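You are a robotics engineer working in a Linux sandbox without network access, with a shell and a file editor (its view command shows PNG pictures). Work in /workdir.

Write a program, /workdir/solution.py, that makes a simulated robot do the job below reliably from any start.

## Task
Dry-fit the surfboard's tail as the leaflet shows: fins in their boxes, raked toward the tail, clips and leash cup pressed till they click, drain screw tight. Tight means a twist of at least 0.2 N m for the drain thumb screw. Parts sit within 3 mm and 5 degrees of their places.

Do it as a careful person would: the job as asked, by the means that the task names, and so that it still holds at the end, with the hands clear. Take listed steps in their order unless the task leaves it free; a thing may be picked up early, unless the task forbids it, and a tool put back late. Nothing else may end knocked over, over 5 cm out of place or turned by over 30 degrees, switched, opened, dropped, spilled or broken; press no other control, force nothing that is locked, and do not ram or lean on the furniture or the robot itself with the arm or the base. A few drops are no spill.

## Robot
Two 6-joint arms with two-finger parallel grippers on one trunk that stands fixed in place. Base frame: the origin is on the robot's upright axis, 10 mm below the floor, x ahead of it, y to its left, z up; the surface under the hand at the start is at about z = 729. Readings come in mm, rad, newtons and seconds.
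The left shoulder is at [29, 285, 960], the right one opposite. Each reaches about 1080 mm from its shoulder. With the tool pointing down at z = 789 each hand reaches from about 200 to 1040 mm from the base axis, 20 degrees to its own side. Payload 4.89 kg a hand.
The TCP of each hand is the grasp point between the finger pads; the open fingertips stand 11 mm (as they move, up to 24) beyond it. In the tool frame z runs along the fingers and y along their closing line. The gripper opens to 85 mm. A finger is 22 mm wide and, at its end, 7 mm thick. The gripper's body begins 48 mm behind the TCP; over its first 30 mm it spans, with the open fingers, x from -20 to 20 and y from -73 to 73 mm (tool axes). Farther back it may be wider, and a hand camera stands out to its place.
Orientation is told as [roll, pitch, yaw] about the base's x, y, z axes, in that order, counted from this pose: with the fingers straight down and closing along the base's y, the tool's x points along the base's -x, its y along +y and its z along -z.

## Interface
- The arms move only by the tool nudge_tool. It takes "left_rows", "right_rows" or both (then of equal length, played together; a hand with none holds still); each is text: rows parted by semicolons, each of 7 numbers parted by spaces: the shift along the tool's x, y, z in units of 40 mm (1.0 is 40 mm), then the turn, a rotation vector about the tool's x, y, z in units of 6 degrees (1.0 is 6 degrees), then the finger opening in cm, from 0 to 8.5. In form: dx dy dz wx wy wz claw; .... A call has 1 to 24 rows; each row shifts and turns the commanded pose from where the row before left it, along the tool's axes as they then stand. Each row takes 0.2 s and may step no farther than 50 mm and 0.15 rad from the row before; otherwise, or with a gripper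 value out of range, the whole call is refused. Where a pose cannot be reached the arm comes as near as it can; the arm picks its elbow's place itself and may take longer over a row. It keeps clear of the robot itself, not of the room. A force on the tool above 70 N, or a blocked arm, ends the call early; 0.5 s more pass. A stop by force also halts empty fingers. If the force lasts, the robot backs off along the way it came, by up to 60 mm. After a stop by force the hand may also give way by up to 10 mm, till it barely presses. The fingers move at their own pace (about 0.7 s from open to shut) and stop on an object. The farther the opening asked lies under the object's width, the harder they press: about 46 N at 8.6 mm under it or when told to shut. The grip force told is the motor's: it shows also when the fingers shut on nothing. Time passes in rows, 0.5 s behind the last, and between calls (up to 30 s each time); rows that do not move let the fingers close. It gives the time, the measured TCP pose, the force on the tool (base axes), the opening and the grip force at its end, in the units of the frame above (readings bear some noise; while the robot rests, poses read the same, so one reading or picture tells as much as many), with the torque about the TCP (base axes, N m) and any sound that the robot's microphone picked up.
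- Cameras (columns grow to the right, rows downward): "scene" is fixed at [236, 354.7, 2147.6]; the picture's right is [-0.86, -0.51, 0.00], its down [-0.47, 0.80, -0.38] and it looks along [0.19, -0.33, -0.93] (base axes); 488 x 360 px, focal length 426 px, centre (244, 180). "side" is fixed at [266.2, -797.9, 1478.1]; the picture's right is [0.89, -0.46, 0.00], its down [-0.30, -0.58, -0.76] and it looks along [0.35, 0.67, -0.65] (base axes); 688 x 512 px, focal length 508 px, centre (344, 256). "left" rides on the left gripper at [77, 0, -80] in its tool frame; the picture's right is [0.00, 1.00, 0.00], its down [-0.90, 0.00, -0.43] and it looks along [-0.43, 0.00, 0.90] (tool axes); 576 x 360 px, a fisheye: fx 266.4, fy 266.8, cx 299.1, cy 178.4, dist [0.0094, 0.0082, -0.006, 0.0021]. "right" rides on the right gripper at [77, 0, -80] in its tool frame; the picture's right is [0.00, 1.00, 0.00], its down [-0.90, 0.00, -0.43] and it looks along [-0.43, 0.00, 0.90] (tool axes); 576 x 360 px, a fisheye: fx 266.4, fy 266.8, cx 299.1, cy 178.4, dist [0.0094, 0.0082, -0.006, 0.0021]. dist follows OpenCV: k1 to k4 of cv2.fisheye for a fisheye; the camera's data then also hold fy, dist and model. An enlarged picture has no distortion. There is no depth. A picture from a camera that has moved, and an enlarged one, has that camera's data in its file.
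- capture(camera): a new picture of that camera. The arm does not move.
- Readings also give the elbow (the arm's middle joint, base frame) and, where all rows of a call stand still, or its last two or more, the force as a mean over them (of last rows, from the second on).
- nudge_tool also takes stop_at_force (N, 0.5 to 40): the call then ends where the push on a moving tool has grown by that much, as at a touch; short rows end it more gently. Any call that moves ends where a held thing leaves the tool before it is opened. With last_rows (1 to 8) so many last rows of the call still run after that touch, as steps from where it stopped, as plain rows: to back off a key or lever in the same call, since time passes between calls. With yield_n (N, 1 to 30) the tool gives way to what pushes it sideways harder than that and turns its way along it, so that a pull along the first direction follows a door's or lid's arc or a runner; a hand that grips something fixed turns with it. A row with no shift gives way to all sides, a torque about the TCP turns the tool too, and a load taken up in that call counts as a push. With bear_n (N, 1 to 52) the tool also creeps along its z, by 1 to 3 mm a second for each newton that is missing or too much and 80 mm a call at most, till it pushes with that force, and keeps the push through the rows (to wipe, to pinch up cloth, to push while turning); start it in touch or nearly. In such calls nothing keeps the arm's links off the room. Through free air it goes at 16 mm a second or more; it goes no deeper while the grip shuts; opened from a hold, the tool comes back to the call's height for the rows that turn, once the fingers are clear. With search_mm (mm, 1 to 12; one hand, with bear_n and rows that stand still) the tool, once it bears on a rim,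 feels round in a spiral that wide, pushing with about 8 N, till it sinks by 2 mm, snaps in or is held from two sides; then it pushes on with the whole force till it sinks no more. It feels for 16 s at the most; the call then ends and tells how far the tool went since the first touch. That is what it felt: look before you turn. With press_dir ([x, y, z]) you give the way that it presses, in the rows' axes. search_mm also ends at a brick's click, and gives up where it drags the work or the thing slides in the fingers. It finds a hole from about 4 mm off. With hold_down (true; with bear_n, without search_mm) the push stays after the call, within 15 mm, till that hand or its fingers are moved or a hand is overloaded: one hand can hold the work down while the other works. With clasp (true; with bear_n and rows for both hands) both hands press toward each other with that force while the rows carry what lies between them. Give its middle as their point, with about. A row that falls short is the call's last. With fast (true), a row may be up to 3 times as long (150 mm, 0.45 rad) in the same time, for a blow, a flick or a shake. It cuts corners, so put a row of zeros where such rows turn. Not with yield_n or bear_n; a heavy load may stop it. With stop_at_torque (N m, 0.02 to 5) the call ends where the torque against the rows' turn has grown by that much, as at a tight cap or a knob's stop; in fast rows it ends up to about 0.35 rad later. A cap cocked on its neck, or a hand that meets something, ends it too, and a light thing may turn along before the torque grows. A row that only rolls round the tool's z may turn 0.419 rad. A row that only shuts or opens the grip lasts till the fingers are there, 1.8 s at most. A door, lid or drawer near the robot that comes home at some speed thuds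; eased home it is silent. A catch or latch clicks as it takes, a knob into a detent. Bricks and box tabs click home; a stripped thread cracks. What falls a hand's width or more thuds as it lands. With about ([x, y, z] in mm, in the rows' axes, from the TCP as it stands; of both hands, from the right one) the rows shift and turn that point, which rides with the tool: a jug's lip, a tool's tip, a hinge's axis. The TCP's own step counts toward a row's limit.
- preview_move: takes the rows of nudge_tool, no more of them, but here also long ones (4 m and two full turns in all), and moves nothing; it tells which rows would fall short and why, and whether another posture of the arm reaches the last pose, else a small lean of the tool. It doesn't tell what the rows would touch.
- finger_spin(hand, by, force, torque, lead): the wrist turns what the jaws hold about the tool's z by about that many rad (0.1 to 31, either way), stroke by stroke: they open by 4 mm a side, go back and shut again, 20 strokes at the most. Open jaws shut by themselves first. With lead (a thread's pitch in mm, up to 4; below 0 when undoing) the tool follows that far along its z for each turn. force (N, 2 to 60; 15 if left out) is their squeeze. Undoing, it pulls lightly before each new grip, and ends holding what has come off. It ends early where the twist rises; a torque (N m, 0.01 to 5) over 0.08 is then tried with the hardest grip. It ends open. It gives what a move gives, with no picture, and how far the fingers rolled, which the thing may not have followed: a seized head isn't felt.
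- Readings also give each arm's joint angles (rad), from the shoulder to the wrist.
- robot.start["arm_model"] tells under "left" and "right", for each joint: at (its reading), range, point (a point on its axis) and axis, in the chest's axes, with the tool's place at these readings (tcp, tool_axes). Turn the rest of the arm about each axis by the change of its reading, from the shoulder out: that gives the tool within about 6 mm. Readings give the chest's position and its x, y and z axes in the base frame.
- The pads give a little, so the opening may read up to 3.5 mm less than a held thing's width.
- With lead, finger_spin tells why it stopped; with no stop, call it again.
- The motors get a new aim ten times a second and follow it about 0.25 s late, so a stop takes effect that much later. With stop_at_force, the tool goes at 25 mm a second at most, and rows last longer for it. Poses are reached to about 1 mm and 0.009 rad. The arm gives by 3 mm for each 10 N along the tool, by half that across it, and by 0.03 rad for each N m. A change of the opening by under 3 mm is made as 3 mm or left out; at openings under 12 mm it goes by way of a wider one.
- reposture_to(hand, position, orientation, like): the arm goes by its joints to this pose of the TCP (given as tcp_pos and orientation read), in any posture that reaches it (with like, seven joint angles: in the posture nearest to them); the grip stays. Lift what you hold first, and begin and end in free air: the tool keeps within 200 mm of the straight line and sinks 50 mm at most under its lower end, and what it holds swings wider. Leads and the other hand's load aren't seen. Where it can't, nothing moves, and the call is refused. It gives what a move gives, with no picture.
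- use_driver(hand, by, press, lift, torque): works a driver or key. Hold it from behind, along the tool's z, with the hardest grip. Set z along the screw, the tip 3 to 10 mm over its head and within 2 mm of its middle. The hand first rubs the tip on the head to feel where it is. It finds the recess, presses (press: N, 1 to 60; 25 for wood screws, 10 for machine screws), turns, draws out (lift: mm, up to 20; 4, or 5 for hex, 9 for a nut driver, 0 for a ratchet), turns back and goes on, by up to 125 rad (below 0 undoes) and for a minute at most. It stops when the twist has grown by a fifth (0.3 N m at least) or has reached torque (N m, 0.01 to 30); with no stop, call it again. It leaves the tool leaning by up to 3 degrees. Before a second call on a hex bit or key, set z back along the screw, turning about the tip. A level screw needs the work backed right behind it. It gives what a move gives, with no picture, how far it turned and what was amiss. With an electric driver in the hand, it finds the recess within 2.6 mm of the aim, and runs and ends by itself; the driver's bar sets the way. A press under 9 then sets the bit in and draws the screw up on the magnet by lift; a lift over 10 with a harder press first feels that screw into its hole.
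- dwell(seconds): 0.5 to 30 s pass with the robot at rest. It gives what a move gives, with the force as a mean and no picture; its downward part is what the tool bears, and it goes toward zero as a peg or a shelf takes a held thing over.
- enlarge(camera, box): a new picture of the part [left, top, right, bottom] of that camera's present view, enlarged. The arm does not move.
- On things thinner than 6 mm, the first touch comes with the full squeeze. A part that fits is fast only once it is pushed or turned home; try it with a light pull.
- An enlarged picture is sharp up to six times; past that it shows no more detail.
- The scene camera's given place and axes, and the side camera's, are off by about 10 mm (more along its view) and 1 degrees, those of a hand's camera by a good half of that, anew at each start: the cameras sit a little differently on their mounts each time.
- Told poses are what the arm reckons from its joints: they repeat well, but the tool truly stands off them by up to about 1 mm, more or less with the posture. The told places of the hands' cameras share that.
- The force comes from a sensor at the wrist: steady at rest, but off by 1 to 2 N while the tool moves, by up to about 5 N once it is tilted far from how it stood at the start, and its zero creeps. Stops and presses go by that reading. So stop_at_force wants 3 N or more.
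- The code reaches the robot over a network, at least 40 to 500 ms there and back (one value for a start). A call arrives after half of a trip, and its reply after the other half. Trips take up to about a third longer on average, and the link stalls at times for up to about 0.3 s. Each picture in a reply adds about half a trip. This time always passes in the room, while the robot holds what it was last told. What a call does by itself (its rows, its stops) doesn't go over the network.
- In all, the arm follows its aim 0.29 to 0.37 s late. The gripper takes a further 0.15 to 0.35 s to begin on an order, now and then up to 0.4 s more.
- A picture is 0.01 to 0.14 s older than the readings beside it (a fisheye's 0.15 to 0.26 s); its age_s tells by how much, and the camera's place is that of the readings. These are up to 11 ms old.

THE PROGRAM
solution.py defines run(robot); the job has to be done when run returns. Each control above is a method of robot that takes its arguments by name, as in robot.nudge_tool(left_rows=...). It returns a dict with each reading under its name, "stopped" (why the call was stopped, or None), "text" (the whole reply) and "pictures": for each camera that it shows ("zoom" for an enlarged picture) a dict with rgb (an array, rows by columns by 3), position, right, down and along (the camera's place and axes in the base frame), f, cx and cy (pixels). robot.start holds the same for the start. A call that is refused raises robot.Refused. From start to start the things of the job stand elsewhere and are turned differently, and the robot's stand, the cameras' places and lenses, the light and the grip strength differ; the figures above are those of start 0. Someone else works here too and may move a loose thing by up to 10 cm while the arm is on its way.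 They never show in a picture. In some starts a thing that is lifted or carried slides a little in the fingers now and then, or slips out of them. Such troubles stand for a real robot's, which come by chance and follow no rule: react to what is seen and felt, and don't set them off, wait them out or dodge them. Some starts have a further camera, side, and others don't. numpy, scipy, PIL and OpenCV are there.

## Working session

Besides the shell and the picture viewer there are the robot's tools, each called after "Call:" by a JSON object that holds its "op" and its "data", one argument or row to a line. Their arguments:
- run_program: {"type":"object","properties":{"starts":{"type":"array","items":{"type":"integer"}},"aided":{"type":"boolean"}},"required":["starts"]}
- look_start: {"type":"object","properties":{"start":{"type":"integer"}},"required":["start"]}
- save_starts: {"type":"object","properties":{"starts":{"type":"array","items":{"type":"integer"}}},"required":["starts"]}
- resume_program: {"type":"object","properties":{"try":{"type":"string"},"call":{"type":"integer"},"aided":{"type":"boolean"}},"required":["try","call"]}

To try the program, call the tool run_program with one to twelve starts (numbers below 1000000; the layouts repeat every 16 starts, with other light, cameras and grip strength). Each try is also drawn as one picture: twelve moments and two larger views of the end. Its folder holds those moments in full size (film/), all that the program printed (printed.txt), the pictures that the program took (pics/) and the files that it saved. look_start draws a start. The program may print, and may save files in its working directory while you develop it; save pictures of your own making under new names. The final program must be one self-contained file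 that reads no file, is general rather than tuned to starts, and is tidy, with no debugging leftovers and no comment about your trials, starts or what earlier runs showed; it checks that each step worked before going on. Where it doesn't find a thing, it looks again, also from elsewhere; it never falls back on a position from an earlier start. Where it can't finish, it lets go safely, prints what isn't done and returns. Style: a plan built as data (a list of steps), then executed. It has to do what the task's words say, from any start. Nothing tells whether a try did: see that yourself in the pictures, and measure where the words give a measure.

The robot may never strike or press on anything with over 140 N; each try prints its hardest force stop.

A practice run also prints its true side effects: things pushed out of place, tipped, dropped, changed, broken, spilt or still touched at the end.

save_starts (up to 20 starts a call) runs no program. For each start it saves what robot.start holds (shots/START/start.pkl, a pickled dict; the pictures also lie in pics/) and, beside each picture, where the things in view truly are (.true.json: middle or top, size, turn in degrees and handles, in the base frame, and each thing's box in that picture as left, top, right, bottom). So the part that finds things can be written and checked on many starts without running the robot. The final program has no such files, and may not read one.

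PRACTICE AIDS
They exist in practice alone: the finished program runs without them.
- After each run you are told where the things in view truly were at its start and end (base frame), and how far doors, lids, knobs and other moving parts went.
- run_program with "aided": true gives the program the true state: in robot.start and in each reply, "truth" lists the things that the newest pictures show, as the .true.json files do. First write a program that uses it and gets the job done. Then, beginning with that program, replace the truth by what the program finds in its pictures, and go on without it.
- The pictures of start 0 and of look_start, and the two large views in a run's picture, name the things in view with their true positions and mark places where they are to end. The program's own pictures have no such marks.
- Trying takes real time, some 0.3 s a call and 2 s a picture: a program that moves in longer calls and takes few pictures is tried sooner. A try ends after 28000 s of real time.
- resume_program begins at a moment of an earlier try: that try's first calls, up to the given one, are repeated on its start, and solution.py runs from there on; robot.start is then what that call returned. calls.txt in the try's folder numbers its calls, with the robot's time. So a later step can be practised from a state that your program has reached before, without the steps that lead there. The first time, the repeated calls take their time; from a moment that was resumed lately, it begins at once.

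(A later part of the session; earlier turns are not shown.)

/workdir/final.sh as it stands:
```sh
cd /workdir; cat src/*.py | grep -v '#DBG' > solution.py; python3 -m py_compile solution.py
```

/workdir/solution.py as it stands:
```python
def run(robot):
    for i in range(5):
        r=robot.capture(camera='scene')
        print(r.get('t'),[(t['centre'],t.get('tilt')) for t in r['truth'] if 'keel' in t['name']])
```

```bash
cd /workdir && cat src/c_kit.py
```

```text
# ----------------------------------------------------------------- the kit
# Shapes at the kit's nominal size; its true scale is measured.  The board's frame lies
# in its top at the middle pocket, with x toward the nose.

POCKETS = {                     # name: x, y, length
    "front left": (140, 165, 136), "front right": (140, -165, 136),
    "rear left": (-15, 110, 116), "rear right": (-15, -110, 116),
    "middle": (0, 0, 166),
}
HOLES = {"drain": (180, 0, 22), "leash": (-145, 0, 28)}     # name: x, y, diameter
HOSTS = ("short box", "medium box", "long box", "collar", "cup")       # these go into the board itself
UNKEYED = ("collar", "screw")      # these look and fit the same however they are turned about their axes
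BOARD_HEIGHT = 80.0
BOARD_OUTLINE = np.array([(-190, 92), (-178, 113), (-140, 136), (-60, 169), (0, 189), (100, 212), (400, 250)])
TABS = {"small fin": 69, "large fin": 89, "keel": 119}
PASSABLE = ("clip", *TABS)      # these have room for the fingers of both hands
RACK_SLOTS = {104: "small fin", 52: "small fin", 0: "large fin", -52: "large fin", -104: "keel"}
RAIL_FEET = {"screw": 7.5, "clip": 9.5}     # how high above the table these stand in their rail
STOCK = {"short box": 2, "medium box": 2, "long box": 1, "collar": 1, "cup": 1, "screw": 1,
         "small fin": 2, "large fin": 2, "keel": 1, "clip": 5, "rack": 1}
LEVEL = (3, 3, 0.5, 0.005, 0.005, 0.2)      # how unsure the pose of a thing on a level surface is
FACES = np.pi / 2 * np.array([  # the ways to rest, in the order of the turns that it takes to get upright
    (0, 0, 0), (0, 1, 0), (0, -1, 0), (1, 0, 0), (-1, 0, 0), (2, 0, 0)])
PROPPED = {"clip": [(0, 0.77, 0)], "screw": [(0, 0.96, 0)]}     # these can also rest aslant, on shank and head
SOCKET = 12.2                   # from a box's end to the middle of its clip socket
FIN_PROFILE = np.array([        # in chords behind the blade's front, and in blade heights
    (0, 0), (.06, .127), (.169, .289), (.291, .44), (.432, .584), (.636, .745), (.839, .867), (1.02, .945),
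    (1.214, .998), (1.27, 1), (1.321, .953), (1.291, .872), (1.197, .747), (1.077, .597), (.989, .446),
    (.95, .296), (.961, .148), (1, 0)])


class Solid:
    """An upright block, or without a width a cylinder, with rounded edges."""

    def __init__(self, length, width, low, high, rounding, chamfer=0):
        half = np.array([length, width or length]) / 2
        self.low, self.high, self.rounding = np.r_[-half, low], np.r_[half, high], rounding
        self.round = not width
        corners = circle(2, count=32)[:, :2] if self.round else np.array([(1, -1), (1, 1), (-1, 1), (-1, -1)])
        self.core = corners * (half - rounding)
        if chamfer:
            self.core = np.hstack([self.core + chamfer * unit(np.roll(self.core, way, 0) - self.core)
                                   for way in (1, -1)]).reshape(-1, 2)

    def silhouette(self, eye, step=None):
        r, ends = self.rounding, np.roll(self.core, -1, 0)
        normals = np.cross(np.c_[unit(ends - self.core), 0 * ends[:, 0]], UP)
        front = ((eye[:2] - self.core) * normals[:, :2]).sum(1) > r
        levels = {-1: self.low[2] + r, 1: self.high[2] - r}
        lines = [(np.r_[a, z], np.r_[b, z], normal + way * UP)
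                 for way, z in levels.items() for a, b, normal, seen in zip(self.core, ends, normals, front)
                 if seen != ((eye[2] - z) * way > r)]
        lines += [(np.r_[a, levels[-1]], np.r_[a, levels[1]], normals[i] + normals[i - 1])
                  for i, a in enumerate(self.core) if front[i] != front[i - 1]]
        edges = np.vstack([segment(*line, 0, step) for line in lines])
        normal = unit(np.cross(edges[:, 3:6], edges[:, :3] - eye))
        edges[:, 6:9] = normal * np.sign((normal * edges[:, 6:9]).sum(1, keepdims=True))
        edges[:, :3] += r * edges[:, 6:9]
        return edges

    def covers(self, eye, points):
        """Which of the points lie before or behind this solid, seen from eye."""
        size = np.array([0.92, 0.38, 1]) if self.round else 1
        blocks = [(pose(turn=turn * UP), self.low * size, self.high * size)
                  for turn in np.arange(4 if self.round else 1) * np.pi / 4]
        return blocked(eye, 2 * points - eye, blocks)

    def points(self):
        points = lattice(self.low, self.high, max(4.0, min(self.high[:2]) / 10))
        points = points[((points == self.low) | (points == self.high)).any(1)]
        if self.round:
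            radius = np.linalg.norm(points[:, :2], axis=1, keepdims=True)
            points[:, :2] *= self.high[0] / np.maximum(radius, self.high[0])
        return points


@dataclass(eq=False)
class Kind:
    """A sort of part.  Its frame lies in the middle of its foot, with z up and x along it."""
    name: str
    solids: list
    depth: float                    # how far it goes into its seat
    hue: tuple = None               # middle and half width in degrees, least saturation
    marks: np.ndarray = field(default_factory=lambda: np.zeros((0, 10)))
    blade: np.ndarray = None        # a fin's outline

    def __post_init__(self):
        self.points = np.vstack([solid.points() for solid in self.solids])
        if self.blade is not None:
            outline = self.blade[:, ::2].astype(np.float32)
            inner = [p for p in lattice(self.blade.min(0), self.blade.max(0), 5.0)
                     if cv2.pointPolygonTest(outline, (p[0], p[2]), False) > 0]
            self.points = np.vstack([self.points, inner, self.rim()[:, :3]])
        self.body = self.solids[-1]
        self.low, self.high = self.points.min(0), self.points.max(0)
        self.middle = (self.low + self.high) / 2
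        self.faces = FACES[[0, 3, 4]] if self.blade is not None else FACES[[0, 1, 2, 5]] if self.body.round else FACES
        rests = (*self.faces, *PROPPED.get(self.name, ()))
        self.looks = [face for face in rests if min(face) >= 0]     # less the mirror images

    def rim(self):
        return np.vstack([segment(a, b, np.cross((0, 1, 0), unit(b - a))) for a, b in zip(self.blade, self.blade[1:])])

    def broadside(self, eye):
        return abs(unit(eye - self.middle)[1]) > 0.3

    def edges(self, eye):
        """The edges that show from eye, which is given in the part's frame."""
        if self.blade is not None:
            tab = self.body.silhouette(eye, 1.2)
            toe = tab[tab[:, 0] > self.blade[0, 0] - 4]
            if not self.broadside(eye):
                return toe
            return np.vstack([toe[::3], tab[tab[:, 2] < self.depth - 1][::4], self.rim()])
        edges = [solid.silhouette(eye, 1.5 if self.name == "clip" else None) for solid in self.solids]
        if len(self.solids) > 1:        # shank and head: keep the outline that they have together
            edges = [own[~other.covers(eye, own[:, :3])] for own, other in zip(edges, self.solids[::-1])]
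        if unit(eye - self.body.high[2] * UP)[2] > 0.1:
            edges.append(self.marks)
        return np.vstack(edges)

    def coloured(self, colours):
        """Which of the colours could be this part's."""
        if self.hue is None:
            return np.ones(colours.shape[:-1], bool)
        hsv = cv2.cvtColor(colours.reshape(1, -1, 3) / 255, cv2.COLOR_RGB2HSV).reshape(colours.shape)
        return (abs(wrap(hsv[..., 0] - self.hue[0], 360)) < self.hue[1]) & (hsv[..., 1] > self.hue[2])

    def colour_share(self, shot, T):
        """How much of the part, if it is at T, has the right colour in the picture."""
        points = apply(T, self.points + 0.2 * (self.points.mean(0) - self.points))
        if self.blade is None:
            points = points[points[:, 2] > points[:, 2].max() - 3]
        points = points[shot.shows(points)]
        return self.coloured(shot.colours(points)).mean() if len(points) else 0.0

    def filtered(self, shot):
        """The view in which this part's outline stands out best."""
        return shot.tinted(self.hue[0]) if self.hue and not len(self.marks) else shot

    def resting(self, face):
        """The part's pose when it rests, turned by face, on the level plane with its middle over the origin."""
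        T = pose(turn=face) @ shift(*-self.middle)
        return shift(z=-apply(T, self.points)[:, 2].min()) @ T

    def measure(self, shots, T, about, spread, reaches=(3.0, 1.5, 0.8), sunk=-1.0):
        """The part's pose improved from pictures, moving along and about the axes of the frame about."""
        views = []
        for shot in shots:
            edges = self.edges(apply(inv(T), shot.eye[:3, 3])) + np.r_[np.zeros(9), shot.sign]
            views.append((shot, moved(inv(about) @ T, edges[edges[:, 2] > sunk])))
        fitted, share = refine(views, about, spread, reaches)
        seen = fitted @ inv(about) @ T
        if self.name in UNKEYED:
            seen = seen @ pose(turn=-yaw_of(inv(T) @ seen) * UP)
        if self.name == "rack":     # the fins hide much of its outline, but not the ends of its slots
            share = refine([(shot, self.marks) for shot in shots], seen, spread, (2, 1))[1]
        return seen, share

    def slid(self, shot, T, pads):
        """The pose and score of the part between the pads, where it may have slid from T."""
        size, view = 1 if self.blade is None else 3, self.filtered(shot)
        spread = (3, 0.8 / size, 3, 0.005, 0.1, 0.01)
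        slides = [pose((size * x, 0, size * z), (0, pitch, 0))
                  for x, z, pitch in itertools.product((0, 5, -5), (0, 5, -5), (0, 0.17, -0.17, 0.36, -0.36))]
        if self.blade is not None:
            slides += [planar(inv(pads) @ seen @ inv(T) @ pads) for seen, _ in self.spot_fins(shot)]

        def fit(slide):
            rough, _ = self.measure([view], pads @ slide @ inv(pads) @ T, pads, spread, (4 * size, 2 * size, size))
            seen, share = self.measure([view], rough, pads, spread, (size, 0.8, 0.5))
            return seen, share - 0.2 * gap(T, seen)[1]

        return best_fit(map(fit, slides))

    def spot(self, shot, centre, radius, count=1, face=(0, 0, 0)):
        """Poses and scores of such parts that rest, turned by face, on the level surface through centre."""
        rest, view = self.resting(face), self.filtered(shot)
        pattern = moved(rest, self.edges(apply(inv(rest), 400 * UP))) + np.r_[np.zeros(9), view.sign]
        height, size = pattern[:, 2].mean(), np.linalg.norm(pattern[:, :2], axis=1).max()
        step, lopsided = max(1.25, size / 50), len(self.solids) > 1 and np.any(face)
        yaws = np.arange(0, np.pi * (1 + lopsided), 3 * step / size)
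        places = detect(view, pattern, centre + height * UP, radius, yaws, count, step)
        if np.any(face) and not lopsided or self.name == "rack":
            places += [place @ pose(turn=np.pi * UP) for place in places]
        found = []
        for place in places:
            T, share = self.measure([view], place @ shift(z=-height) @ rest, place, LEVEL, (2.4 * step, 1.2 * step, 1))
            if self.colour_share(shot, T) > 0.4:
                found.append((T, share * shot.shows(apply(T, self.points[::7])).mean()))
        return found

    def spot_fins(self, shot):
        """Poses and scores of such fins, however they lie, from the shapes of the patches of their colour."""
        view, x, found = self.filtered(shot), self.body.high[0], []
        ring = np.vstack([self.blade, [(-x, 0, self.depth), (-x, 0, 0), (x, 0, 0), (x, 0, self.depth)], self.blade[0]])
        outline = np.vstack([np.linspace(a, b, 1 + int(np.linalg.norm(b - a) / 15), endpoint=False)
                             for a, b in zip(ring, ring[1:])])
        for T in (T for patch in view.patches() for T in match(shot, outline, patch)):
            if self.colour_share(shot, T) > 0.6:
                T, share = self.measure([view], T, shift(*apply(T, self.middle)),
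                                        (20, 20, 20, 0.3, 0.3, 0.3), (14, 8, 4, 2, 1))
                if self.broadside(apply(inv(T), shot.eye[:3, 3])):
                    found.append((T, share * shot.shows(apply(T, outline)).mean()))
        return found

    def triangulate(self, shots, guesses, others, plausible):
        """The pose and score of a part that may lie on or lean against anything.

        The guesses are from the first shot; the others are poses, each with how deep it is sunk, that are also tried.
        """
        views, best = [self.filtered(shot) for shot in shots], (None, 0.0)
        size = np.clip(self.high[0] / 5, 5, 12)
        for rises, leans, play in (((0,), (0,), 0.004), ((0,), (0,), 0.2),
                                   ((10, 22, 40), (0, 0.3, -0.3, 0.3j, -0.3j), 0.2),
                                   ((25, 45), 0.65 * np.exp(0.25j * np.pi * np.arange(8)), 0.2)):
            seeds = [(T, -1) for T in guesses] + others * (0 in rises)
            for (T, sunk), rise, lean in itertools.product(seeds, rises, leans):
                middle = apply(T, self.middle)
                about = shift(*middle + rise * unit(shots[0].eye[:3, 3] - middle))
                T = about @ pose(turn=(lean.real, lean.imag, 0)) @ shift(*-middle) @ T
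                for reaches in ((size, size, size / 2), (size / 3, 1.2, 0.8) if self.blade is None else (4, 2.5)):
                    T, share = self.measure(views, T, about, (10, 10, 10, play, play, 0.2), reaches, sunk)
                marked = len(self.marks) and any(unit(apply(inv(T), view.eye[:3, 3]))[2] > 0.25 for view in views)
                exposed = apply(T, self.points[self.points[:, 2] > sunk][::7])
                shown = sorted(view.shows(exposed).mean() for view in views)[-2]
                score = (share + 0.1 * (marked and sunk < 0)) * min(1, 2 * shown)
                if score > best[1] and plausible(T):
                    best = T, score
            if best[1] > 0.85:
                break
        return best


def make_kit(scale):
    def solid(*sizes):
        return Solid(*np.multiply(sizes, scale))

    def marks(*edges):
        return np.vstack(edges) * np.r_[[scale] * 3, [1] * 7]

    def box(name, length, hue=None):
        sockets = [rectangle(14.1, 9.15, 1, (end * (length / 2 - SOCKET), 0, 24)) for end in (1, -1)]
        return Kind(name, [solid(length, 30, 0, 24, 0.6, 1.4)], 20 * scale, hue,
                    marks(rectangle(length - 46, 7.7, 1, (0, 0, 24)), *sockets))

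    def fin(name, chord, height, hue):
        (u, v), tab = FIN_PROFILE.T, TABS[name]
        blade = np.c_[tab / 2 - 10.4 - chord * u, 0 * u, 14 + height * v] * scale
        return Kind(name, [solid(tab, 6.45, 0, 14, 0.4)], 14 * scale, hue, blade=blade)

    bar = [segment((-7, y, 20.5), (7, y, 20.5), (0, np.sign(y), 0), -1, 1.5) for y in (0.9, -0.9)]
    slots = [rectangle(TABS[name] + 2, 8.6, 1, (0, y, 28)) for y, name in RACK_SLOTS.items()]
    kinds = [
        Kind("rack", [solid(150, 248, 0, 28, 1.5)], 0, (30, 22, 0.2),
             marks(*(slot[slot[:, 0] > slot[:, 0].max() - 12] for slot in slots))),
        box("short box", 116), box("medium box", 136), box("long box", 166, (220, 30, 0.15)),
        fin("small fin", 88, 92, (48, 15, 0.45)), fin("large fin", 104, 112, (178, 35, 0.35)),
        fin("keel", 124, 150, (3, 18, 0.4)),
        Kind("collar", [solid(22, 0, 0, 24, 1.4)], 20 * scale, (48, 20, 0.3),
             marks(circle(20, 0, (0, 0, 24)), circle(12.6, 0, (0, 0, 24)))),
        Kind("cup", [solid(28, 0, 0, 24, 1.4)], 20 * scale, None,
             marks(circle(22.7, 1, (0, 0, 24)), *bar)),
        Kind("screw", [solid(9.6, 0, 0, 12, 0.8), solid(26.6, 0, 12, 26, 1.0)], 12 * scale),
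        Kind("clip", [solid(13.2, 8.2, 0, 10, 0.5), solid(34, 16, 10, 24.3, 1.8)], 10 * scale, (25, 15, 0.5)),
    ]
    return {kind.name: kind for kind in kinds}


def board_edges(scale):
    edges = [rectangle(length * scale + 0.85, 30 * scale + 0.85, 1, (x * scale, y * scale, 0), 3.5)
             for x, y, length in POCKETS.values()]
    edges += [circle(diameter * scale + 0.55, 1, (x * scale, y * scale, 0)) for x, y, diameter in HOLES.values()]
    return np.vstack(edges)


def find_board(shot, centre):
    """The board's pose at nominal scale, from the pattern of its dark pockets; None if it is not seen."""
    step = 2.0
    image, points, valid = shot.plan_view(centre, 560, step)
    grey = cv2.GaussianBlur(image[..., 0], (0, 0), 0.8)
    around = cv2.morphologyEx(grey, cv2.MORPH_CLOSE, cv2.getStructuringElement(cv2.MORPH_ELLIPSE, (27, 27)))
    dark = cv2.morphologyEx(((grey < 0.72 * around) & valid).astype(np.uint8), cv2.MORPH_OPEN, np.ones((6, 6)))
    spots = []
    for contour in cv2.findContours(dark, cv2.RETR_LIST, cv2.CHAIN_APPROX_NONE)[0]:
        (column, row), sides, _ = cv2.minAreaRect(contour)
        if 12 < min(sides) * step < 45 and cv2.contourArea(contour) > 0.65 * np.prod(sides):
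            spots.append((complex(*points[0, 0, :2]) + step * complex(column, row), max(sides) * step))
    if len(spots) < 4:
        return None
    places, lengths = map(np.array, zip(*spots))
    marks = np.array([*POCKETS.values(), *HOLES.values()], float)
    pattern = marks[:, 0] + 1j * marks[:, 1]
    best, board = 3.0, None
    for (i, j), (a, b) in itertools.product(itertools.combinations(range(len(POCKETS)), 2),
                                            itertools.permutations(places[lengths > 70], 2)):
        factor = (a - b) / (pattern[i] - pattern[j])
        if not 0.7 < abs(factor) < 1.4:
            continue
        origin = a - factor * pattern[i]
        miss = abs((origin + factor * pattern)[:, None] - places) + abs(abs(factor) * marks[:, 2:] - lengths) / 2
        score = np.exp(-(miss.min(1) / 16) ** 2).sum()
        if score > best:
            eye = shot.eye[:3, 3]
            place = eye + ((origin.real, origin.imag, centre[2]) - eye) / abs(factor)
            best, board = score, upright(place, np.angle(factor))
    return board


def sight_board(shot, board, scale):
    """The pose that a board of nominal size would have in this picture, and how well it fits."""
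    eye = shot.eye[:3, 3]
    expected = upright(eye + (board[:3, 3] - eye) / scale, yaw_of(board))
    guesses = [T for T in (expected, find_board(shot, expected[:3, 3])) if T is not None]
    fits = [refine([(shot, board_edges(1.0))], T, (10, 10, 10, 0.03, 0.03, 0.03), (12, 6, 3, 1.5, 1)) for T in guesses]
    return max(fits, key=lambda fit: fit[1])


def solve_mount(sights, board, scale, spread):
    """The camera's true seat on its hand, the board's pose and the scale that explain all the sights.

    spread tells how far off the given board pose (6) and scale (1) may be.
    """
    marks = board_edges(1.0)[::4, :3]
    views = [(shot, marks[shot.shows(apply(seen, marks))], seen) for shot, seen in sights]
    spread = np.r_[[6.0] * 3, [0.012] * 3, spread]

    def unpack(x):
        x = x * spread
        return pose(x[:3], x[3:6]), board @ pose(x[6:9], x[9:12]), scale + x[12]

    def misses(x):
        mount, T, size = unpack(x)
        pixels = [shot.lens(apply(inv(shot.told @ mount) @ T, size * points)) - shot.pixels(apply(seen, points))
                  for shot, points, seen in views]
        return np.concatenate([x] + [4 * miss.ravel() / np.sqrt(len(miss)) for miss in pixels])

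    return unpack(least_squares(misses, np.zeros(13)).x)
```

```bash
cd /workdir && sh final.sh && awk 'length>120' solution.py | wc -l && grep -c DBG solution.py; wc -l solution.py && cp solution.py bak/final_2345.py && rm -rf bak/src_2345 && cp -r src bak/src_2345
```

```text
0
0
2099 solution.py
```

Call:
{"op": "run_program", "data": {
  "starts": [128,129,130,131,132,133,134,135,136,137,139,143]
}}

```text
start 128: the program ran to its end; ended at 1618 s after 642 calls; force stops 0; side effects: none; picture: runs/055_start128/film.png
truly, at the start (base frame, mm): long fin box middle [717.0, -176.0, 742.0], turned -99.0 degrees; keel fin middle [767.0, -476.0, 829.0], turned 71.0 degrees; short fin box middle [582.0, -120.0, 742.0], turned -104.0 degrees; small side fin middle [563.0, -405.0, 799.0], turned 71.0 degrees; short fin box middle [836.0, -208.0, 742.0], turned -103.0 degrees; small side fin middle [614.0, -423.0, 799.0], turned 71.0 degrees; medium fin box middle [777.0, -218.0, 742.0], turned -95.0 degrees; large side fin middle [665.0, -442.0, 809.0], turned 71.0 degrees; medium fin box middle [652.0, -201.0, 742.0], turned -106.0 degrees; large side fin middle [716.0, -460.0, 809.0], turned 71.0 degrees; drain collar middle [534.0, -110.0, 742.0], turned -125.0 degrees; lock clip middle [412.0, -450.0, 752.0], turned -99.0 degrees; lock clip middle [421.0, -399.0, 752.0], turned -99.0 degrees; lock clip middle [429.0, -347.0, 752.0], turned -99.0 degrees; lock clip middle [437.0, -296.0, 752.0], turned -99.0 degrees; lock clip middle [445.0, -244.0, 752.0], turned -99.0 degrees
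truly, at the end (base frame, mm): long fin box middle [728.0, 117.0, 804.0], turned -101.0 degrees; keel fin middle [723.0, 89.0, 888.0], turned 79.0 degrees; short fin box middle [613.0, 123.0, 804.0], turned -101.0 degrees; small side fin middle [607.0, 95.0, 858.0], turned 79.0 degrees; short fin box middle [837.0, 79.0, 804.0], turned -101.0 degrees; small side fin middle [832.0, 51.0, 858.0], turned 79.0 degrees; medium fin box middle [925.0, 226.0, 804.0], turned 79.0 degrees; large side fin middle [582.0, 263.0, 868.0], turned 79.0 degrees; medium fin box middle [588.0, 293.0, 804.0], turned -101.0 degrees; large side fin middle [919.0, 197.0, 868.0], turned 79.0 degrees; drain collar middle [764.0, 300.0, 804.0], turned 175.0 degrees; lock clip middle [742.0, 189.0, 819.0], turned -101.0 degrees; lock clip middle [847.0, 126.0, 819.0], turned 79.0 degrees; lock clip middle [622.0, 170.0, 819.0], turned 79.0 degrees; lock clip middle [936.0, 283.0, 819.0], turned -101.0 degrees; lock clip middle [599.0, 350.0, 819.0], turned -102.0 degrees
the tail is fitted

start 129: the program ran to its end; ended at 1405 s after 481 calls; force stops 0; side effects: none; picture: runs/055_start129/film.png
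truly, at the start (base frame, mm): long fin box middle [738.0, -63.0, 722.0], turned -93.0 degrees; keel fin middle [871.0, -329.0, 804.0], turned 104.0 degrees; short fin box middle [614.0, -121.0, 722.0], turned -94.0 degrees; small side fin middle [673.0, -378.0, 776.0], turned 104.0 degrees; short fin box middle [849.0, -85.0, 722.0], turned -86.0 degrees; small side fin middle [722.0, -366.0, 776.0], turned 104.0 degrees; medium fin box middle [791.0, -50.0, 722.0], turned -91.0 degrees; large side fin middle [772.0, -355.0, 786.0], turned 104.0 degrees; medium fin box middle [681.0, -20.0, 722.0], turned -98.0 degrees; large side fin middle [821.0, -343.0, 786.0], turned 104.0 degrees; drain collar middle [599.0, 6.0, 722.0], turned -61.0 degrees; lock clip middle [487.0, -374.0, 732.0], turned -98.0 degrees; lock clip middle [493.0, -326.0, 732.0], turned -98.0 degrees; lock clip middle [499.0, -277.0, 732.0], turned -98.0 degrees; lock clip middle [506.0, -228.0, 732.0], turned -98.0 degrees; lock clip middle [512.0, -180.0, 732.0], turned -98.0 degrees
truly, at the end (base frame, mm): long fin box middle [689.0, 233.0, 781.0], turned -91.0 degrees; keel fin middle [871.0, -329.0, 804.0], turned 104.0 degrees; short fin box middle [580.0, 220.0, 781.0], turned -91.0 degrees; small side fin middle [673.0, -378.0, 776.0], turned 104.0 degrees; short fin box middle [796.0, 217.0, 781.0], turned -91.0 degrees; small side fin middle [722.0, -366.0, 776.0], turned 104.0 degrees; medium fin box middle [852.0, 368.0, 781.0], turned -91.0 degrees; large side fin middle [772.0, -355.0, 786.0], turned 104.0 degrees; medium fin box middle [529.0, 373.0, 781.0], turned -91.0 degrees; large side fin middle [821.0, -343.0, 786.0], turned 104.0 degrees; drain collar middle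 [692.0, 410.0, 781.0], turned 0.0 degrees; lock clip middle [487.0, -374.0, 732.0], turned -98.0 degrees; lock clip middle [493.0, -326.0, 732.0], turned -98.0 degrees; lock clip middle [499.0, -277.0, 732.0], turned -98.0 degrees; lock clip middle [506.0, -228.0, 732.0], turned -98.0 degrees; lock clip middle [512.0, -180.0, 732.0], turned -98.0 degrees
setback: the left arm was held up: stopped in row 6 (left hand): the held thing left the tool; the commanded pose is now the measured one
setback: the left arm was held up: stopped in row 9 (left hand): the held thing left the tool; the commanded pose is now the measured one
setback: the right arm was held up: stopped in row 18 (right hand): the held thing left the tool; the commanded pose is now the measured one
setback: the screw has shifted in the fingers
setback: the screw has shifted in the fingers
setback: the fingers did not close on the screw
setback: the screw has shifted in the fingers
setback: the screw has shifted in the fingers
setback: the right arm was held up: right hand out of reach, approached as far as the arm can
not done: fit, screw, drain, tighten
not done: fit, keel, middle, inspect
not done: fit, large fin, front right, inspect
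not done: fit, large fin, front left, inspect
not done: fit, small fin, rear right, inspect
not done: fit, small fin, rear left, inspect
not done: fit, clip, front left, click
not done: fit, clip, front right, click
not done: fit, clip, rear left, click
not done: fit, clip, rear right, click
not done: fit, clip, middle, click

start 130: the program ran to its end; ended at 1614 s after 671 calls; force stops 0; side effects: none; picture: runs/055_start130/film.png
truly, at the start (base frame, mm): long fin box middle [860.0, -38.0, 739.0], turned -90.0 degrees; keel fin middle [999.0, -284.0, 820.0], turned 89.0 degrees; short fin box middle [716.0, 65.0, 739.0], turned -99.0 degrees; small side fin middle [799.0, -281.0, 792.0], turned 89.0 degrees; short fin box middle [980.0, 17.0, 739.0], turned -93.0 degrees; small side fin middle [849.0, -282.0, 792.0], turned 89.0 degrees; medium fin box middle [913.0, -16.0, 739.0], turned -88.0 degrees; large side fin middle [899.0, -284.0, 801.0], turned 89.0 degrees; medium fin box middle [804.0, -46.0, 739.0], turned -80.0 degrees; large side fin middle [949.0, -285.0, 801.0], turned 89.0 degrees; drain collar middle [592.0, 107.0, 739.0], turned -93.0 degrees; lock clip middle [639.0, -347.0, 749.0], turned -97.0 degrees; lock clip middle [645.0, -299.0, 749.0], turned -97.0 degrees; lock clip middle [651.0, -251.0, 749.0], turned -97.0 degrees; lock clip middle [658.0, -204.0, 749.0], turned -97.0 degrees; lock clip middle [664.0, -156.0, 749.0], turned -97.0 degrees
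truly, at the end (base frame, mm): long fin box middle [784.0, 313.0, 797.0], turned -85.0 degrees; keel fin middle [787.0, 286.0, 874.0], turned 95.0 degrees; short fin box middle [680.0, 290.0, 797.0], turned -85.0 degrees; small side fin middle [682.0, 263.0, 847.0], turned 95.0 degrees; short fin box middle [891.0, 307.0, 797.0], turned -85.0 degrees; small side fin middle [893.0, 280.0, 847.0], turned 95.0 degrees; medium fin box middle [931.0, 460.0, 797.0], turned -85.0 degrees; large side fin middle [618.0, 406.0, 856.0], turned 95.0 degrees; medium fin box middle [615.0, 434.0, 797.0], turned -85.0 degrees; large side fin middle [934.0, 432.0, 856.0], turned 95.0 degrees; drain collar middle [770.0, 485.0, 797.0], turned -112.0 degrees; lock clip middle [778.0, 380.0, 810.0], turned -85.0 degrees; lock clip middle [887.0, 351.0, 810.0], turned 94.0 degrees; lock clip middle [676.0, 333.0, 810.0], turned 95.0 degrees; lock clip middle [927.0, 513.0, 810.0], turned -85.0 degrees; lock clip middle [610.0, 487.0, 810.0], turned -85.0 degrees
setback: the fingers did not close on the medium box
the tail is fitted

start 131: the program ran to its end; ended at 1723 s after 662 calls; force stops 0; side effects: none; picture: runs/055_start131/film.png
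truly, at the start (base frame, mm): long fin box middle [724.0, 12.0, 724.0], turned -91.0 degrees; keel fin middle [852.0, -210.0, 810.0], turned 101.0 degrees; short fin box middle [563.0, 4.0, 724.0], turned -79.0 degrees; small side fin middle [641.0, -250.0, 780.0], turned 101.0 degrees; short fin box middle [837.0, 15.0, 724.0], turned -81.0 degrees; small side fin middle [694.0, -240.0, 780.0], turned 101.0 degrees; medium fin box middle [785.0, 25.0, 724.0], turned -83.0 degrees; large side fin middle [747.0, -231.0, 790.0], turned 101.0 degrees; medium fin box middle [660.0, -30.0, 724.0], turned -85.0 degrees; large side fin middle [800.0, -221.0, 790.0], turned 101.0 degrees; drain collar middle [458.0, 240.0, 724.0], turned -69.0 degrees; lock clip middle [523.0, -268.0, 734.0], turned -82.0 degrees; lock clip middle [516.0, -216.0, 734.0], turned -82.0 degrees; lock clip middle [508.0, -165.0, 734.0], turned -82.0 degrees; lock clip middle [500.0, -114.0, 734.0], turned -82.0 degrees; lock clip middle [493.0, -63.0, 734.0], turned -82.0 degrees
truly, at the end (base frame, mm): long fin box middle [640.0, 340.0, 786.0], turned -84.0 degrees; keel fin middle [643.0, 312.0, 869.0], turned 96.0 degrees; short fin box middle [529.0, 313.0, 786.0], turned -83.0 degrees; small side fin middle [532.0, 284.0, 839.0], turned 97.0 degrees; short fin box middle [754.0, 338.0, 786.0], turned -84.0 degrees; small side fin middle [757.0, 310.0, 839.0], turned 96.0 degrees; medium fin box middle [793.0, 504.0, 786.0], turned -84.0 degrees; large side fin middle [458.0, 435.0, 849.0], turned 97.0 degrees; medium fin box middle [455.0, 466.0, 786.0], turned -83.0 degrees; large side fin middle [796.0, 474.0, 849.0], turned 96.0 degrees; drain collar middle [619.0, 525.0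, 786.0], turned -125.0 degrees; lock clip middle [632.0, 414.0, 800.0], turned 96.0 degrees; lock clip middle [749.0, 385.0, 800.0], turned -84.0 degrees; lock clip middle [523.0, 360.0, 800.0], turned -83.0 degrees; lock clip middle [787.0, 561.0, 800.0], turned -84.0 degrees; lock clip middle [448.0, 523.0, 800.0], turned -83.0 degrees
the tail is fitted

start 132: the program ran to its end; ended at 1978 s after 749 calls; force stops 0; side effects: none; picture: runs/055_start132/film.png
truly, at the start (base frame, mm): long fin box middle [741.0, 55.0, 732.0], turned -78.0 degrees; keel fin middle [828.0, -173.0, 811.0], turned 110.0 degrees; short fin box middle [584.0, -9.0, 732.0], turned -82.0 degrees; small side fin middle [643.0, -240.0, 783.0], turned 110.0 degrees; short fin box middle [857.0, 41.0, 732.0], turned -100.0 degrees; small side fin middle [689.0, -224.0, 783.0], turned 110.0 degrees; medium fin box middle [795.0, 47.0, 732.0], turned -83.0 degrees; large side fin middle [736.0, -208.0, 793.0], turned 110.0 degrees; medium fin box middle [659.0, 66.0, 732.0], turned -74.0 degrees; large side fin middle [782.0, -191.0, 793.0], turned 110.0 degrees; drain collar middle [491.0, 236.0, 732.0], turned -56.0 degrees; lock clip middle [517.0, -217.0, 741.0], turned -91.0 degrees; lock clip middle [517.0, -169.0, 741.0], turned -91.0 degrees; lock clip middle [518.0, -122.0, 741.0], turned -91.0 degrees; lock clip middle [518.0, -75.0, 741.0], turned -91.0 degrees; lock clip middle [519.0, -27.0, 741.0], turned -91.0 degrees
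truly, at the end (base frame, mm): long fin box middle [648.0, 364.0, 789.0], turned -83.0 degrees; keel fin middle [651.0, 338.0, 865.0], turned 97.0 degrees; short fin box middle [547.0, 336.0, 789.0], turned -83.0 degrees; small side fin middle [550.0, 310.0, 837.0], turned 97.0 degrees; short fin box middle [753.0, 363.0, 789.0], turned -83.0 degrees; small side fin middle [756.0, 336.0, 837.0], turned 97.0 degrees; medium fin box middle [787.0, 515.0, 789.0], turned -83.0 degrees; large side fin middle [480.0, 449.0, 847.0], turned 97.0 degrees; medium fin box middle [477.0, 476.0, 789.0], turned -83.0 degrees; large side fin middle [790.0, 487.0, 847.0], turned 97.0 degrees; drain collar middle [627.0, 532.0, 789.0], turned -114.0 degrees; lock clip middle [640.0, 430.0, 802.0], turned -83.0 degrees; lock clip middle [748.0, 406.0, 802.0], turned -83.0 degrees; lock clip middle [541.0, 380.0, 802.0], turned -83.0 degrees; lock clip middle [780.0, 567.0, 802.0], turned -83.0 degrees; lock clip middle [470.0, 528.0, 802.0], turned -83.0 degrees
setback: the fingers met something on their way to the short box
setback: the left arm was held up: stopped in row 19 (left hand): the held thing left the tool; the commanded pose is now the measured one
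the tail is fitted

start 133: the program ran to its end; ended at 2011 s after 767 calls; force stops 0; side effects: none; picture: runs/055_start133/film.png
truly, at the start (base frame, mm): long fin box middle [740.0, 2.0, 734.0], turned -91.0 degrees; keel fin middle [803.0, -270.0, 812.0], turned 97.0 degrees; short fin box middle [559.0, -26.0, 734.0], turned -103.0 degrees; small side fin middle [609.0, -294.0, 785.0], turned 97.0 degrees; short fin box middle [844.0, -81.0, 734.0], turned -94.0 degrees; small side fin middle [657.0, -289.0, 785.0], turned 97.0 degrees; medium fin box middle [783.0, -77.0, 734.0], turned -91.0 degrees; large side fin middle [706.0, -284.0, 794.0], turned 97.0 degrees; medium fin box middle [664.0, -50.0, 734.0], turned -100.0 degrees; large side fin middle [755.0, -278.0, 794.0], turned 97.0 degrees; drain collar middle [445.0, 186.0, 734.0], turned -97.0 degrees; lock clip middle [446.0, -341.0, 743.0], turned -95.0 degrees; lock clip middle [451.0, -294.0, 743.0], turned -95.0 degrees; lock clip middle [455.0, -247.0, 743.0], turned -95.0 degrees; lock clip middle [459.0, -200.0, 743.0], turned -95.0 degrees; lock clip middle [463.0, -153.0, 743.0], turned -95.0 degrees
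truly, at the end (base frame, mm): long fin box middle [683.0, 258.0, 790.0], turned -91.0 degrees; keel fin middle [683.0, 232.0, 866.0], turned 89.0 degrees; short fin box middle [579.0, 245.0, 790.0], turned -91.0 degrees; small side fin middle [579.0, 219.0, 839.0], turned 89.0 degrees; short fin box middle [787.0, 241.0, 790.0], turned -91.0 degrees; small side fin middle [786.0, 215.0, 839.0], turned 89.0 degrees; medium fin box middle [841.0, 387.0, 790.0], turned -91.0 degrees; large side fin middle [529.0, 365.0, 848.0], turned 89.0 degrees; medium fin box middle [530.0, 393.0, 790.0], turned -91.0 degrees; large side fin middle [841.0, 359.0, 848.0], turned 89.0 degrees; drain collar middle [687.0, 427.0, 790.0], turned -124.0 degrees; lock clip middle [684.0, 324.0, 803.0], turned -91.0 degrees; lock clip middle [787.0, 284.0, 803.0], turned -91.0 degrees; lock clip middle [580.0, 288.0, 803.0], turned -91.0 degrees; lock clip middle [842.0, 439.0, 803.0], turned -92.0 degrees; lock clip middle [531.0, 445.0, 803.0], turned -91.0 degrees
setback: the left arm was held up: stopped in row 19 (left hand): the held thing left the tool; the commanded pose is now the measured one
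setback: the small fin has shifted in the fingers
setback: the clip has shifted in the fingers
setback: the left arm was held up: stopped in row 15 (left hand): the held thing left the tool; the commanded pose is now the measured one
setback: the clip has shifted in the fingers
setback: the clip has shifted in the fingers
the tail is fitted

start 134: the program ran to its end; ended at 2941 s after 1032 calls; force stops 0; side effects: none; picture: runs/055_start134/film.png
truly, at the start (base frame, mm): long fin box middle [730.0, -178.0, 732.0], turned -102.0 degrees; keel fin middle [778.0, -459.0, 814.0], turned 71.0 degrees; short fin box middle [587.0, -209.0, 732.0], turned -103.0 degrees; small side fin middle [583.0, -391.0, 785.0], turned 71.0 degrees; short fin box middle [860.0, -192.0, 732.0], turned -106.0 degrees; small side fin middle [632.0, -408.0, 785.0], turned 71.0 degrees; medium fin box middle [783.0, -157.0, 732.0], turned -103.0 degrees; large side fin middle [680.0, -427.0, 795.0], turned 71.0 degrees; medium fin box middle [684.0, -151.0, 732.0], turned -104.0 degrees; large side fin middle [729.0, -444.0, 795.0], turned 71.0 degrees; drain collar middle [528.0, 0.0, 732.0], turned -101.0 degrees; lock clip middle [469.0, -456.0, 741.0], turned -103.0 degrees; lock clip middle [481.0, -408.0, 741.0], turned -103.0 degrees; lock clip middle [492.0, -359.0, 741.0], turned -103.0 degrees; lock clip middle [504.0, -311.0, 741.0], turned -103.0 degrees; lock clip middle [515.0, -263.0, 741.0], turned -103.0 degrees
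truly, at the end (base frame, mm): long fin box middle [750.0, 123.0, 791.0], turned -102.0 degrees; keel fin middle [744.0, 96.0, 870.0], turned 78.0 degrees; short fin box middle [640.0, 130.0, 791.0], turned 79.0 degrees; small side fin middle [635.0, 102.0, 842.0], turned 79.0 degrees; short fin box middle [853.0, 86.0, 791.0], turned -102.0 degrees; small side fin middle [847.0, 59.0, 842.0], turned 78.0 degrees; medium fin box middle [937.0, 226.0, 791.0], turned -102.0 degrees; large side fin middle [612.0, 263.0, 852.0], turned 78.0 degrees; medium fin box middle [618.0, 291.0, 791.0], turned -102.0 degrees; large side fin middle [931.0, 197.0, 852.0], turned 78.0 degrees; drain collar middle [786.0, 297.0, 791.0], turned -86.0 degrees; lock clip middle [764.0, 191.0, 805.0], turned -101.0 degrees; lock clip middle [862.0, 131.0, 805.0], turned 78.0 degrees; lock clip middle [649.0, 174.0, 805.0], turned 78.0 degrees; lock clip middle [949.0, 280.0, 805.0], turned 78.0 degrees; lock clip middle [629.0, 345.0, 805.0], turned -102.0 degrees
setback: the right arm has met something
setback: the left arm was held up: stopped in row 10 (left hand): the held thing left the tool; the commanded pose is now the measured one
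setback: the right arm has met something
setback: the right arm was held up: stopped in row 17 (right hand): the held thing left the tool; the commanded pose is now the measured one
setback: the fingers did not close on the small fin
setback: the right arm has met something
setback: the right arm has met something
setback: the right arm has met something
setback: the left arm was held up: stopped in row 6 (left hand): the held thing left the tool; the commanded pose is now the measured one
setback: the fingers did not close on the clip
setback: the left arm was held up: stopped in row 11 (left hand): the held thing left the tool; the commanded pose is now the measured one
setback: the fingers did not close on the clip
the tail is fitted

start 135: the program ran to its end; ended at 2430 s after 813 calls; force stops 0; side effects: none; picture: runs/055_start135/film.png
truly, at the start (base frame, mm): long fin box middle [720.0, -152.0, 729.0], turned -105.0 degrees; keel fin middle [871.0, -496.0, 818.0], turned 64.0 degrees; short fin box middle [589.0, -145.0, 729.0], turned -98.0 degrees; small side fin middle [671.0, -400.0, 787.0], turned 64.0 degrees; short fin box middle [838.0, -230.0, 729.0], turned -99.0 degrees; small side fin middle [721.0, -424.0, 787.0], turned 64.0 degrees; medium fin box middle [787.0, -188.0, 729.0], turned -97.0 degrees; large side fin middle [770.0, -450.0, 798.0], turned 64.0 degrees; medium fin box middle [654.0, -159.0, 729.0], turned -99.0 degrees; large side fin middle [820.0, -474.0, 798.0], turned 64.0 degrees; drain collar middle [540.0, 14.0, 729.0], turned -61.0 degrees; lock clip middle [446.0, -408.0, 739.0], turned -99.0 degrees; lock clip middle [454.0, -355.0, 739.0], turned -99.0 degrees; lock clip middle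 [462.0, -303.0, 739.0], turned -99.0 degrees; lock clip middle [471.0, -250.0, 739.0], turned -99.0 degrees; lock clip middle [479.0, -197.0, 739.0], turned -99.0 degrees
truly, at the end (base frame, mm): long fin box middle [725.0, 165.0, 793.0], turned -98.0 degrees; keel fin middle [721.0, 136.0, 879.0], turned 82.0 degrees; short fin box middle [605.0, 167.0, 793.0], turned -99.0 degrees; small side fin middle [601.0, 137.0, 848.0], turned 81.0 degrees; short fin box middle [838.0, 132.0, 793.0], turned -98.0 degrees; small side fin middle [834.0, 102.0, 848.0], turned 82.0 degrees; medium fin box middle [921.0, 287.0, 793.0], turned -99.0 degrees; large side fin middle [567.0, 309.0, 859.0], turned 81.0 degrees; medium fin box middle [572.0, 339.0, 793.0], turned -99.0 degrees; large side fin middle [916.0, 256.0, 859.0], turned 82.0 degrees; drain collar middle [752.0, 355.0, 793.0], turned -125.0 degrees; lock clip middle [735.0, 240.0, 808.0], turned -99.0 degrees; lock clip middle [845.0, 180.0, 808.0], turned 81.0 degrees; lock clip middle [613.0, 215.0, 808.0], turned -99.0 degrees; lock clip middle [930.0, 346.0, 808.0], turned -98.0 degrees; lock clip middle [581.0, 398.0, 808.0], turned 81.0 degrees
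setback: the left arm was held up: stopped in row 3 (left hand): the held thing left the tool; the commanded pose is now the measured one
setback: the left arm was held up: stopped in row 8 (left hand): the held thing left the tool; the commanded pose is now the measured one
setback: the clip has shifted in the fingers
setback: the left arm was held up: stopped in row 8 (left hand): the held thing left the tool; the commanded pose is now the measured one
setback: the clip has shifted in the fingers
setback: the left arm was held up: stopped in row 21 (left hand): the held thing left the tool; the commanded pose is now the measured one
the tail is fitted

start 136: the program ran to its end; ended at 1585 s after 637 calls; force stops 0; side effects: none; picture: runs/055_start136/film.png
truly, at the start (base frame, mm): long fin box middle [723.0, -65.0, 722.0], turned -87.0 degrees; keel fin middle [783.0, -405.0, 803.0], turned 66.0 degrees; short fin box middle [543.0, -21.0, 722.0], turned -98.0 degrees; small side fin middle [599.0, -324.0, 775.0], turned 66.0 degrees; short fin box middle [857.0, -93.0, 722.0], turned -88.0 degrees; small side fin middle [645.0, -345.0, 775.0], turned 66.0 degrees; medium fin box middle [793.0, -111.0, 722.0], turned -84.0 degrees; large side fin middle [690.0, -366.0, 784.0], turned 66.0 degrees; medium fin box middle [661.0, -56.0, 722.0], turned -84.0 degrees; large side fin middle [736.0, -386.0, 784.0], turned 66.0 degrees; drain collar middle [446.0, 141.0, 722.0], turned -82.0 degrees; lock clip middle [501.0, -372.0, 731.0], turned -90.0 degrees; lock clip middle [501.0, -324.0, 731.0], turned -90.0 degrees; lock clip middle [501.0, -276.0, 731.0], turned -90.0 degrees; lock clip middle [501.0, -227.0, 731.0], turned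 -90.0 degrees; lock clip middle [500.0, -179.0, 731.0], turned -90.0 degrees
truly, at the end (base frame, mm): long fin box middle [688.0, 227.0, 780.0], turned -92.0 degrees; keel fin middle [687.0, 200.0, 858.0], turned 88.0 degrees; short fin box middle [581.0, 216.0, 780.0], turned -92.0 degrees; small side fin middle [580.0, 188.0, 830.0], turned 88.0 degrees; short fin box middle [794.0, 209.0, 780.0], turned -92.0 degrees; small side fin middle [793.0, 182.0, 830.0], turned 88.0 degrees; medium fin box middle [851.0, 358.0, 780.0], turned 88.0 degrees; large side fin middle [531.0, 338.0, 839.0], turned 88.0 degrees; medium fin box middle [532.0, 367.0, 780.0], turned -92.0 degrees; large side fin middle [850.0, 329.0, 839.0], turned 88.0 degrees; drain collar middle [693.0, 401.0, 780.0], turned -64.0 degrees; lock clip middle [690.0, 295.0, 793.0], turned -91.0 degrees; lock clip middle [795.0, 254.0, 793.0], turned 88.0 degrees; lock clip middle [582.0, 260.0, 793.0], turned -91.0 degrees; lock clip middle [853.0, 412.0, 793.0], turned -91.0 degrees; lock clip middle [534.0, 421.0, 793.0], turned -92.0 degrees
setback: the fingers met something on their way to the medium box
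the tail is fitted

start 137: the program ran to its end; ended at 1576 s after 618 calls; force stops 0; side effects: none; picture: runs/055_start137/film.png
truly, at the start (base frame, mm): long fin box middle [723.0, -133.0, 725.0], turned -87.0 degrees; keel fin middle [834.0, -375.0, 811.0], turned 83.0 degrees; short fin box middle [600.0, -156.0, 725.0], turned -94.0 degrees; small side fin middle [620.0, -348.0, 781.0], turned 83.0 degrees; short fin box middle [851.0, -106.0, 725.0], turned -104.0 degrees; small side fin middle [673.0, -355.0, 781.0], turned 83.0 degrees; medium fin box middle [784.0, -108.0, 725.0], turned -90.0 degrees; large side fin middle [727.0, -363.0, 791.0], turned 83.0 degrees; medium fin box middle [658.0, -88.0, 725.0], turned -98.0 degrees; large side fin middle [780.0, -370.0, 791.0], turned 83.0 degrees; drain collar middle [531.0, 16.0, 725.0], turned -125.0 degrees; lock clip middle [495.0, -418.0, 735.0], turned -96.0 degrees; lock clip middle [501.0, -367.0, 735.0], turned -96.0 degrees; lock clip middle [507.0, -316.0, 735.0], turned -96.0 degrees; lock clip middle [512.0, -264.0, 735.0], turned -96.0 degrees; lock clip middle [518.0, -213.0, 735.0], turned -96.0 degrees
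truly, at the end (base frame, mm): long fin box middle [695.0, 216.0, 787.0], turned -93.0 degrees; keel fin middle [694.0, 187.0, 870.0], turned 88.0 degrees; short fin box middle [580.0, 206.0, 787.0], turned -93.0 degrees; small side fin middle [579.0, 177.0, 840.0], turned 87.0 degrees; short fin box middle [808.0, 195.0, 787.0], turned 87.0 degrees; small side fin middle [806.0, 166.0, 840.0], turned 87.0 degrees; medium fin box middle [872.0, 353.0, 787.0], turned -93.0 degrees; large side fin middle [530.0, 338.0, 850.0], turned 87.0 degrees; medium fin box middle [531.0, 368.0, 787.0], turned -93.0 degrees; large side fin middle [871.0, 323.0, 850.0], turned 87.0 degrees; drain collar middle [703.0, 401.0, 787.0], turned -160.0 degrees; lock clip middle [698.0, 289.0, 801.0], turned -92.0 degrees; lock clip middle [810.0, 242.0, 801.0], turned 87.0 degrees; lock clip middle [583.0, 253.0, 801.0], turned 87.0 degrees; lock clip middle [875.0, 410.0, 801.0], turned -93.0 degrees; lock clip middle [534.0, 426.0, 801.0], turned -93.0 degrees
setback: the left arm was held up: stopped in row 6 (left hand): the held thing left the tool; the commanded pose is now the measured one
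the tail is fitted

start 139: the program ran to its end; ended at 1853 s after 661 calls; force stops 0; side effects: none; picture: runs/055_start139/film.png
truly, at the start (base frame, mm): long fin box middle [719.0, 121.0, 737.0], turned -71.0 degrees; keel fin middle [852.0, -140.0, 817.0], turned 103.0 degrees; short fin box middle [590.0, 88.0, 737.0], turned -85.0 degrees; small side fin middle [656.0, -186.0, 789.0], turned 103.0 degrees; short fin box middle [841.0, 86.0, 737.0], turned -76.0 degrees; small side fin middle [705.0, -174.0, 789.0], turned 103.0 degrees; medium fin box middle [786.0, 90.0, 737.0], turned -81.0 degrees; large side fin middle [755.0, -164.0, 799.0], turned 103.0 degrees; medium fin box middle [654.0, 80.0, 737.0], turned -82.0 degrees; large side fin middle [804.0, -153.0, 799.0], turned 103.0 degrees; drain collar middle [559.0, 195.0, 737.0], turned -60.0 degrees; lock clip middle [527.0, -211.0, 746.0], turned -92.0 degrees; lock clip middle [528.0, -163.0, 746.0], turned -92.0 degrees; lock clip middle [529.0, -114.0, 746.0], turned -92.0 degrees; lock clip middle [531.0, -66.0, 746.0], turned -92.0 degrees; lock clip middle [532.0, -17.0, 746.0], turned -92.0 degrees
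truly, at the end (base frame, mm): long fin box middle [600.0, 409.0, 795.0], turned -77.0 degrees; keel fin middle [606.0, 383.0, 872.0], turned 103.0 degrees; short fin box middle [501.0, 370.0, 795.0], turned -76.0 degrees; small side fin middle [507.0, 344.0, 844.0], turned 104.0 degrees; short fin box middle [707.0, 420.0, 795.0], turned -77.0 degrees; small side fin middle [714.0, 394.0, 844.0], turned 103.0 degrees; medium fin box middle [724.0, 579.0, 795.0], turned -76.0 degrees; large side fin middle [420.0, 476.0, 854.0], turned 104.0 degrees; medium fin box middle [414.0, 503.0, 795.0], turned -76.0 degrees; large side fin middle [731.0, 551.0, 854.0], turned 104.0 degrees; drain collar middle [559.0, 578.0, 795.0], turned -21.0 degrees; lock clip middle [584.0, 476.0, 808.0], turned 104.0 degrees; lock clip middle [697.0, 463.0, 808.0], turned -76.0 degrees; lock clip middle [490.0, 413.0, 808.0], turned -76.0 degrees; lock clip middle [711.0, 631.0, 808.0], turned -76.0 degrees; lock clip middle [401.0, 556.0, 808.0], turned -77.0 degrees
setback: the medium box is not where it was
setback: the left arm was held up: stopped in row 15 (left hand): the held thing left the tool; the commanded pose is now the measured one
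setback: the left arm was held up: stopped in row 15 (left hand): the held thing left the tool; the commanded pose is now the measured one
the tail is fitted

start 143: the program ran to its end; ended at 1645 s after 638 calls; force stops 0; side effects: none; picture: runs/055_start143/film.png
truly, at the start (base frame, mm): long fin box middle [827.0, -16.0, 736.0], turned -91.0 degrees; keel fin middle [849.0, -339.0, 814.0], turned 96.0 degrees; short fin box middle [657.0, -19.0, 736.0], turned -112.0 degrees; small side fin middle [655.0, -361.0, 787.0], turned 96.0 degrees; short fin box middle [934.0, -16.0, 736.0], turned -97.0 degrees; small side fin middle [704.0, -356.0, 787.0], turned 96.0 degrees; medium fin box middle [871.0, -97.0, 736.0], turned -99.0 degrees; large side fin middle [752.0, -352.0, 796.0], turned 96.0 degrees; medium fin box middle [756.0, -64.0, 736.0], turned -96.0 degrees; large side fin middle [801.0, -346.0, 796.0], turned 96.0 degrees; drain collar middle [632.0, 191.0, 736.0], turned -127.0 degrees; lock clip middle [527.0, -350.0, 745.0], turned -100.0 degrees; lock clip middle [535.0, -304.0, 745.0], turned -100.0 degrees; lock clip middle [543.0, -258.0, 745.0], turned -100.0 degrees; lock clip middle [551.0, -212.0, 745.0], turned -100.0 degrees; lock clip middle [560.0, -165.0, 745.0], turned -100.0 degrees
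truly, at the end (base frame, mm): long fin box middle [819.0, 262.0, 792.0], turned -98.0 degrees; keel fin middle [815.0, 236.0, 867.0], turned 82.0 degrees; short fin box middle [715.0, 262.0, 792.0], turned -98.0 degrees; small side fin middle [712.0, 236.0, 840.0], turned 82.0 degrees; short fin box middle [920.0, 235.0, 792.0], turned -98.0 degrees; small side fin middle [916.0, 208.0, 840.0], turned 82.0 degrees; medium fin box middle [990.0, 372.0, 792.0], turned 82.0 degrees; large side fin middle [679.0, 386.0, 850.0], turned 82.0 degrees; medium fin box middle [683.0, 413.0, 792.0], turned -98.0 degrees; large side fin middle [986.0, 344.0, 850.0], turned 82.0 degrees; drain collar middle [842.0, 429.0, 792.0], turned -173.0 degrees; lock clip middle [828.0, 328.0, 805.0], turned -97.0 degrees; lock clip middle [925.0, 277.0, 805.0], turned 83.0 degrees; lock clip middle [721.0, 305.0, 805.0], turned -98.0 degrees; lock clip middle [997.0, 424.0, 805.0], turned -98.0 degrees; lock clip middle [690.0, 465.0, 805.0], turned -98.0 degrees
setback: the clip has shifted in the fingers
the tail is fitted
```

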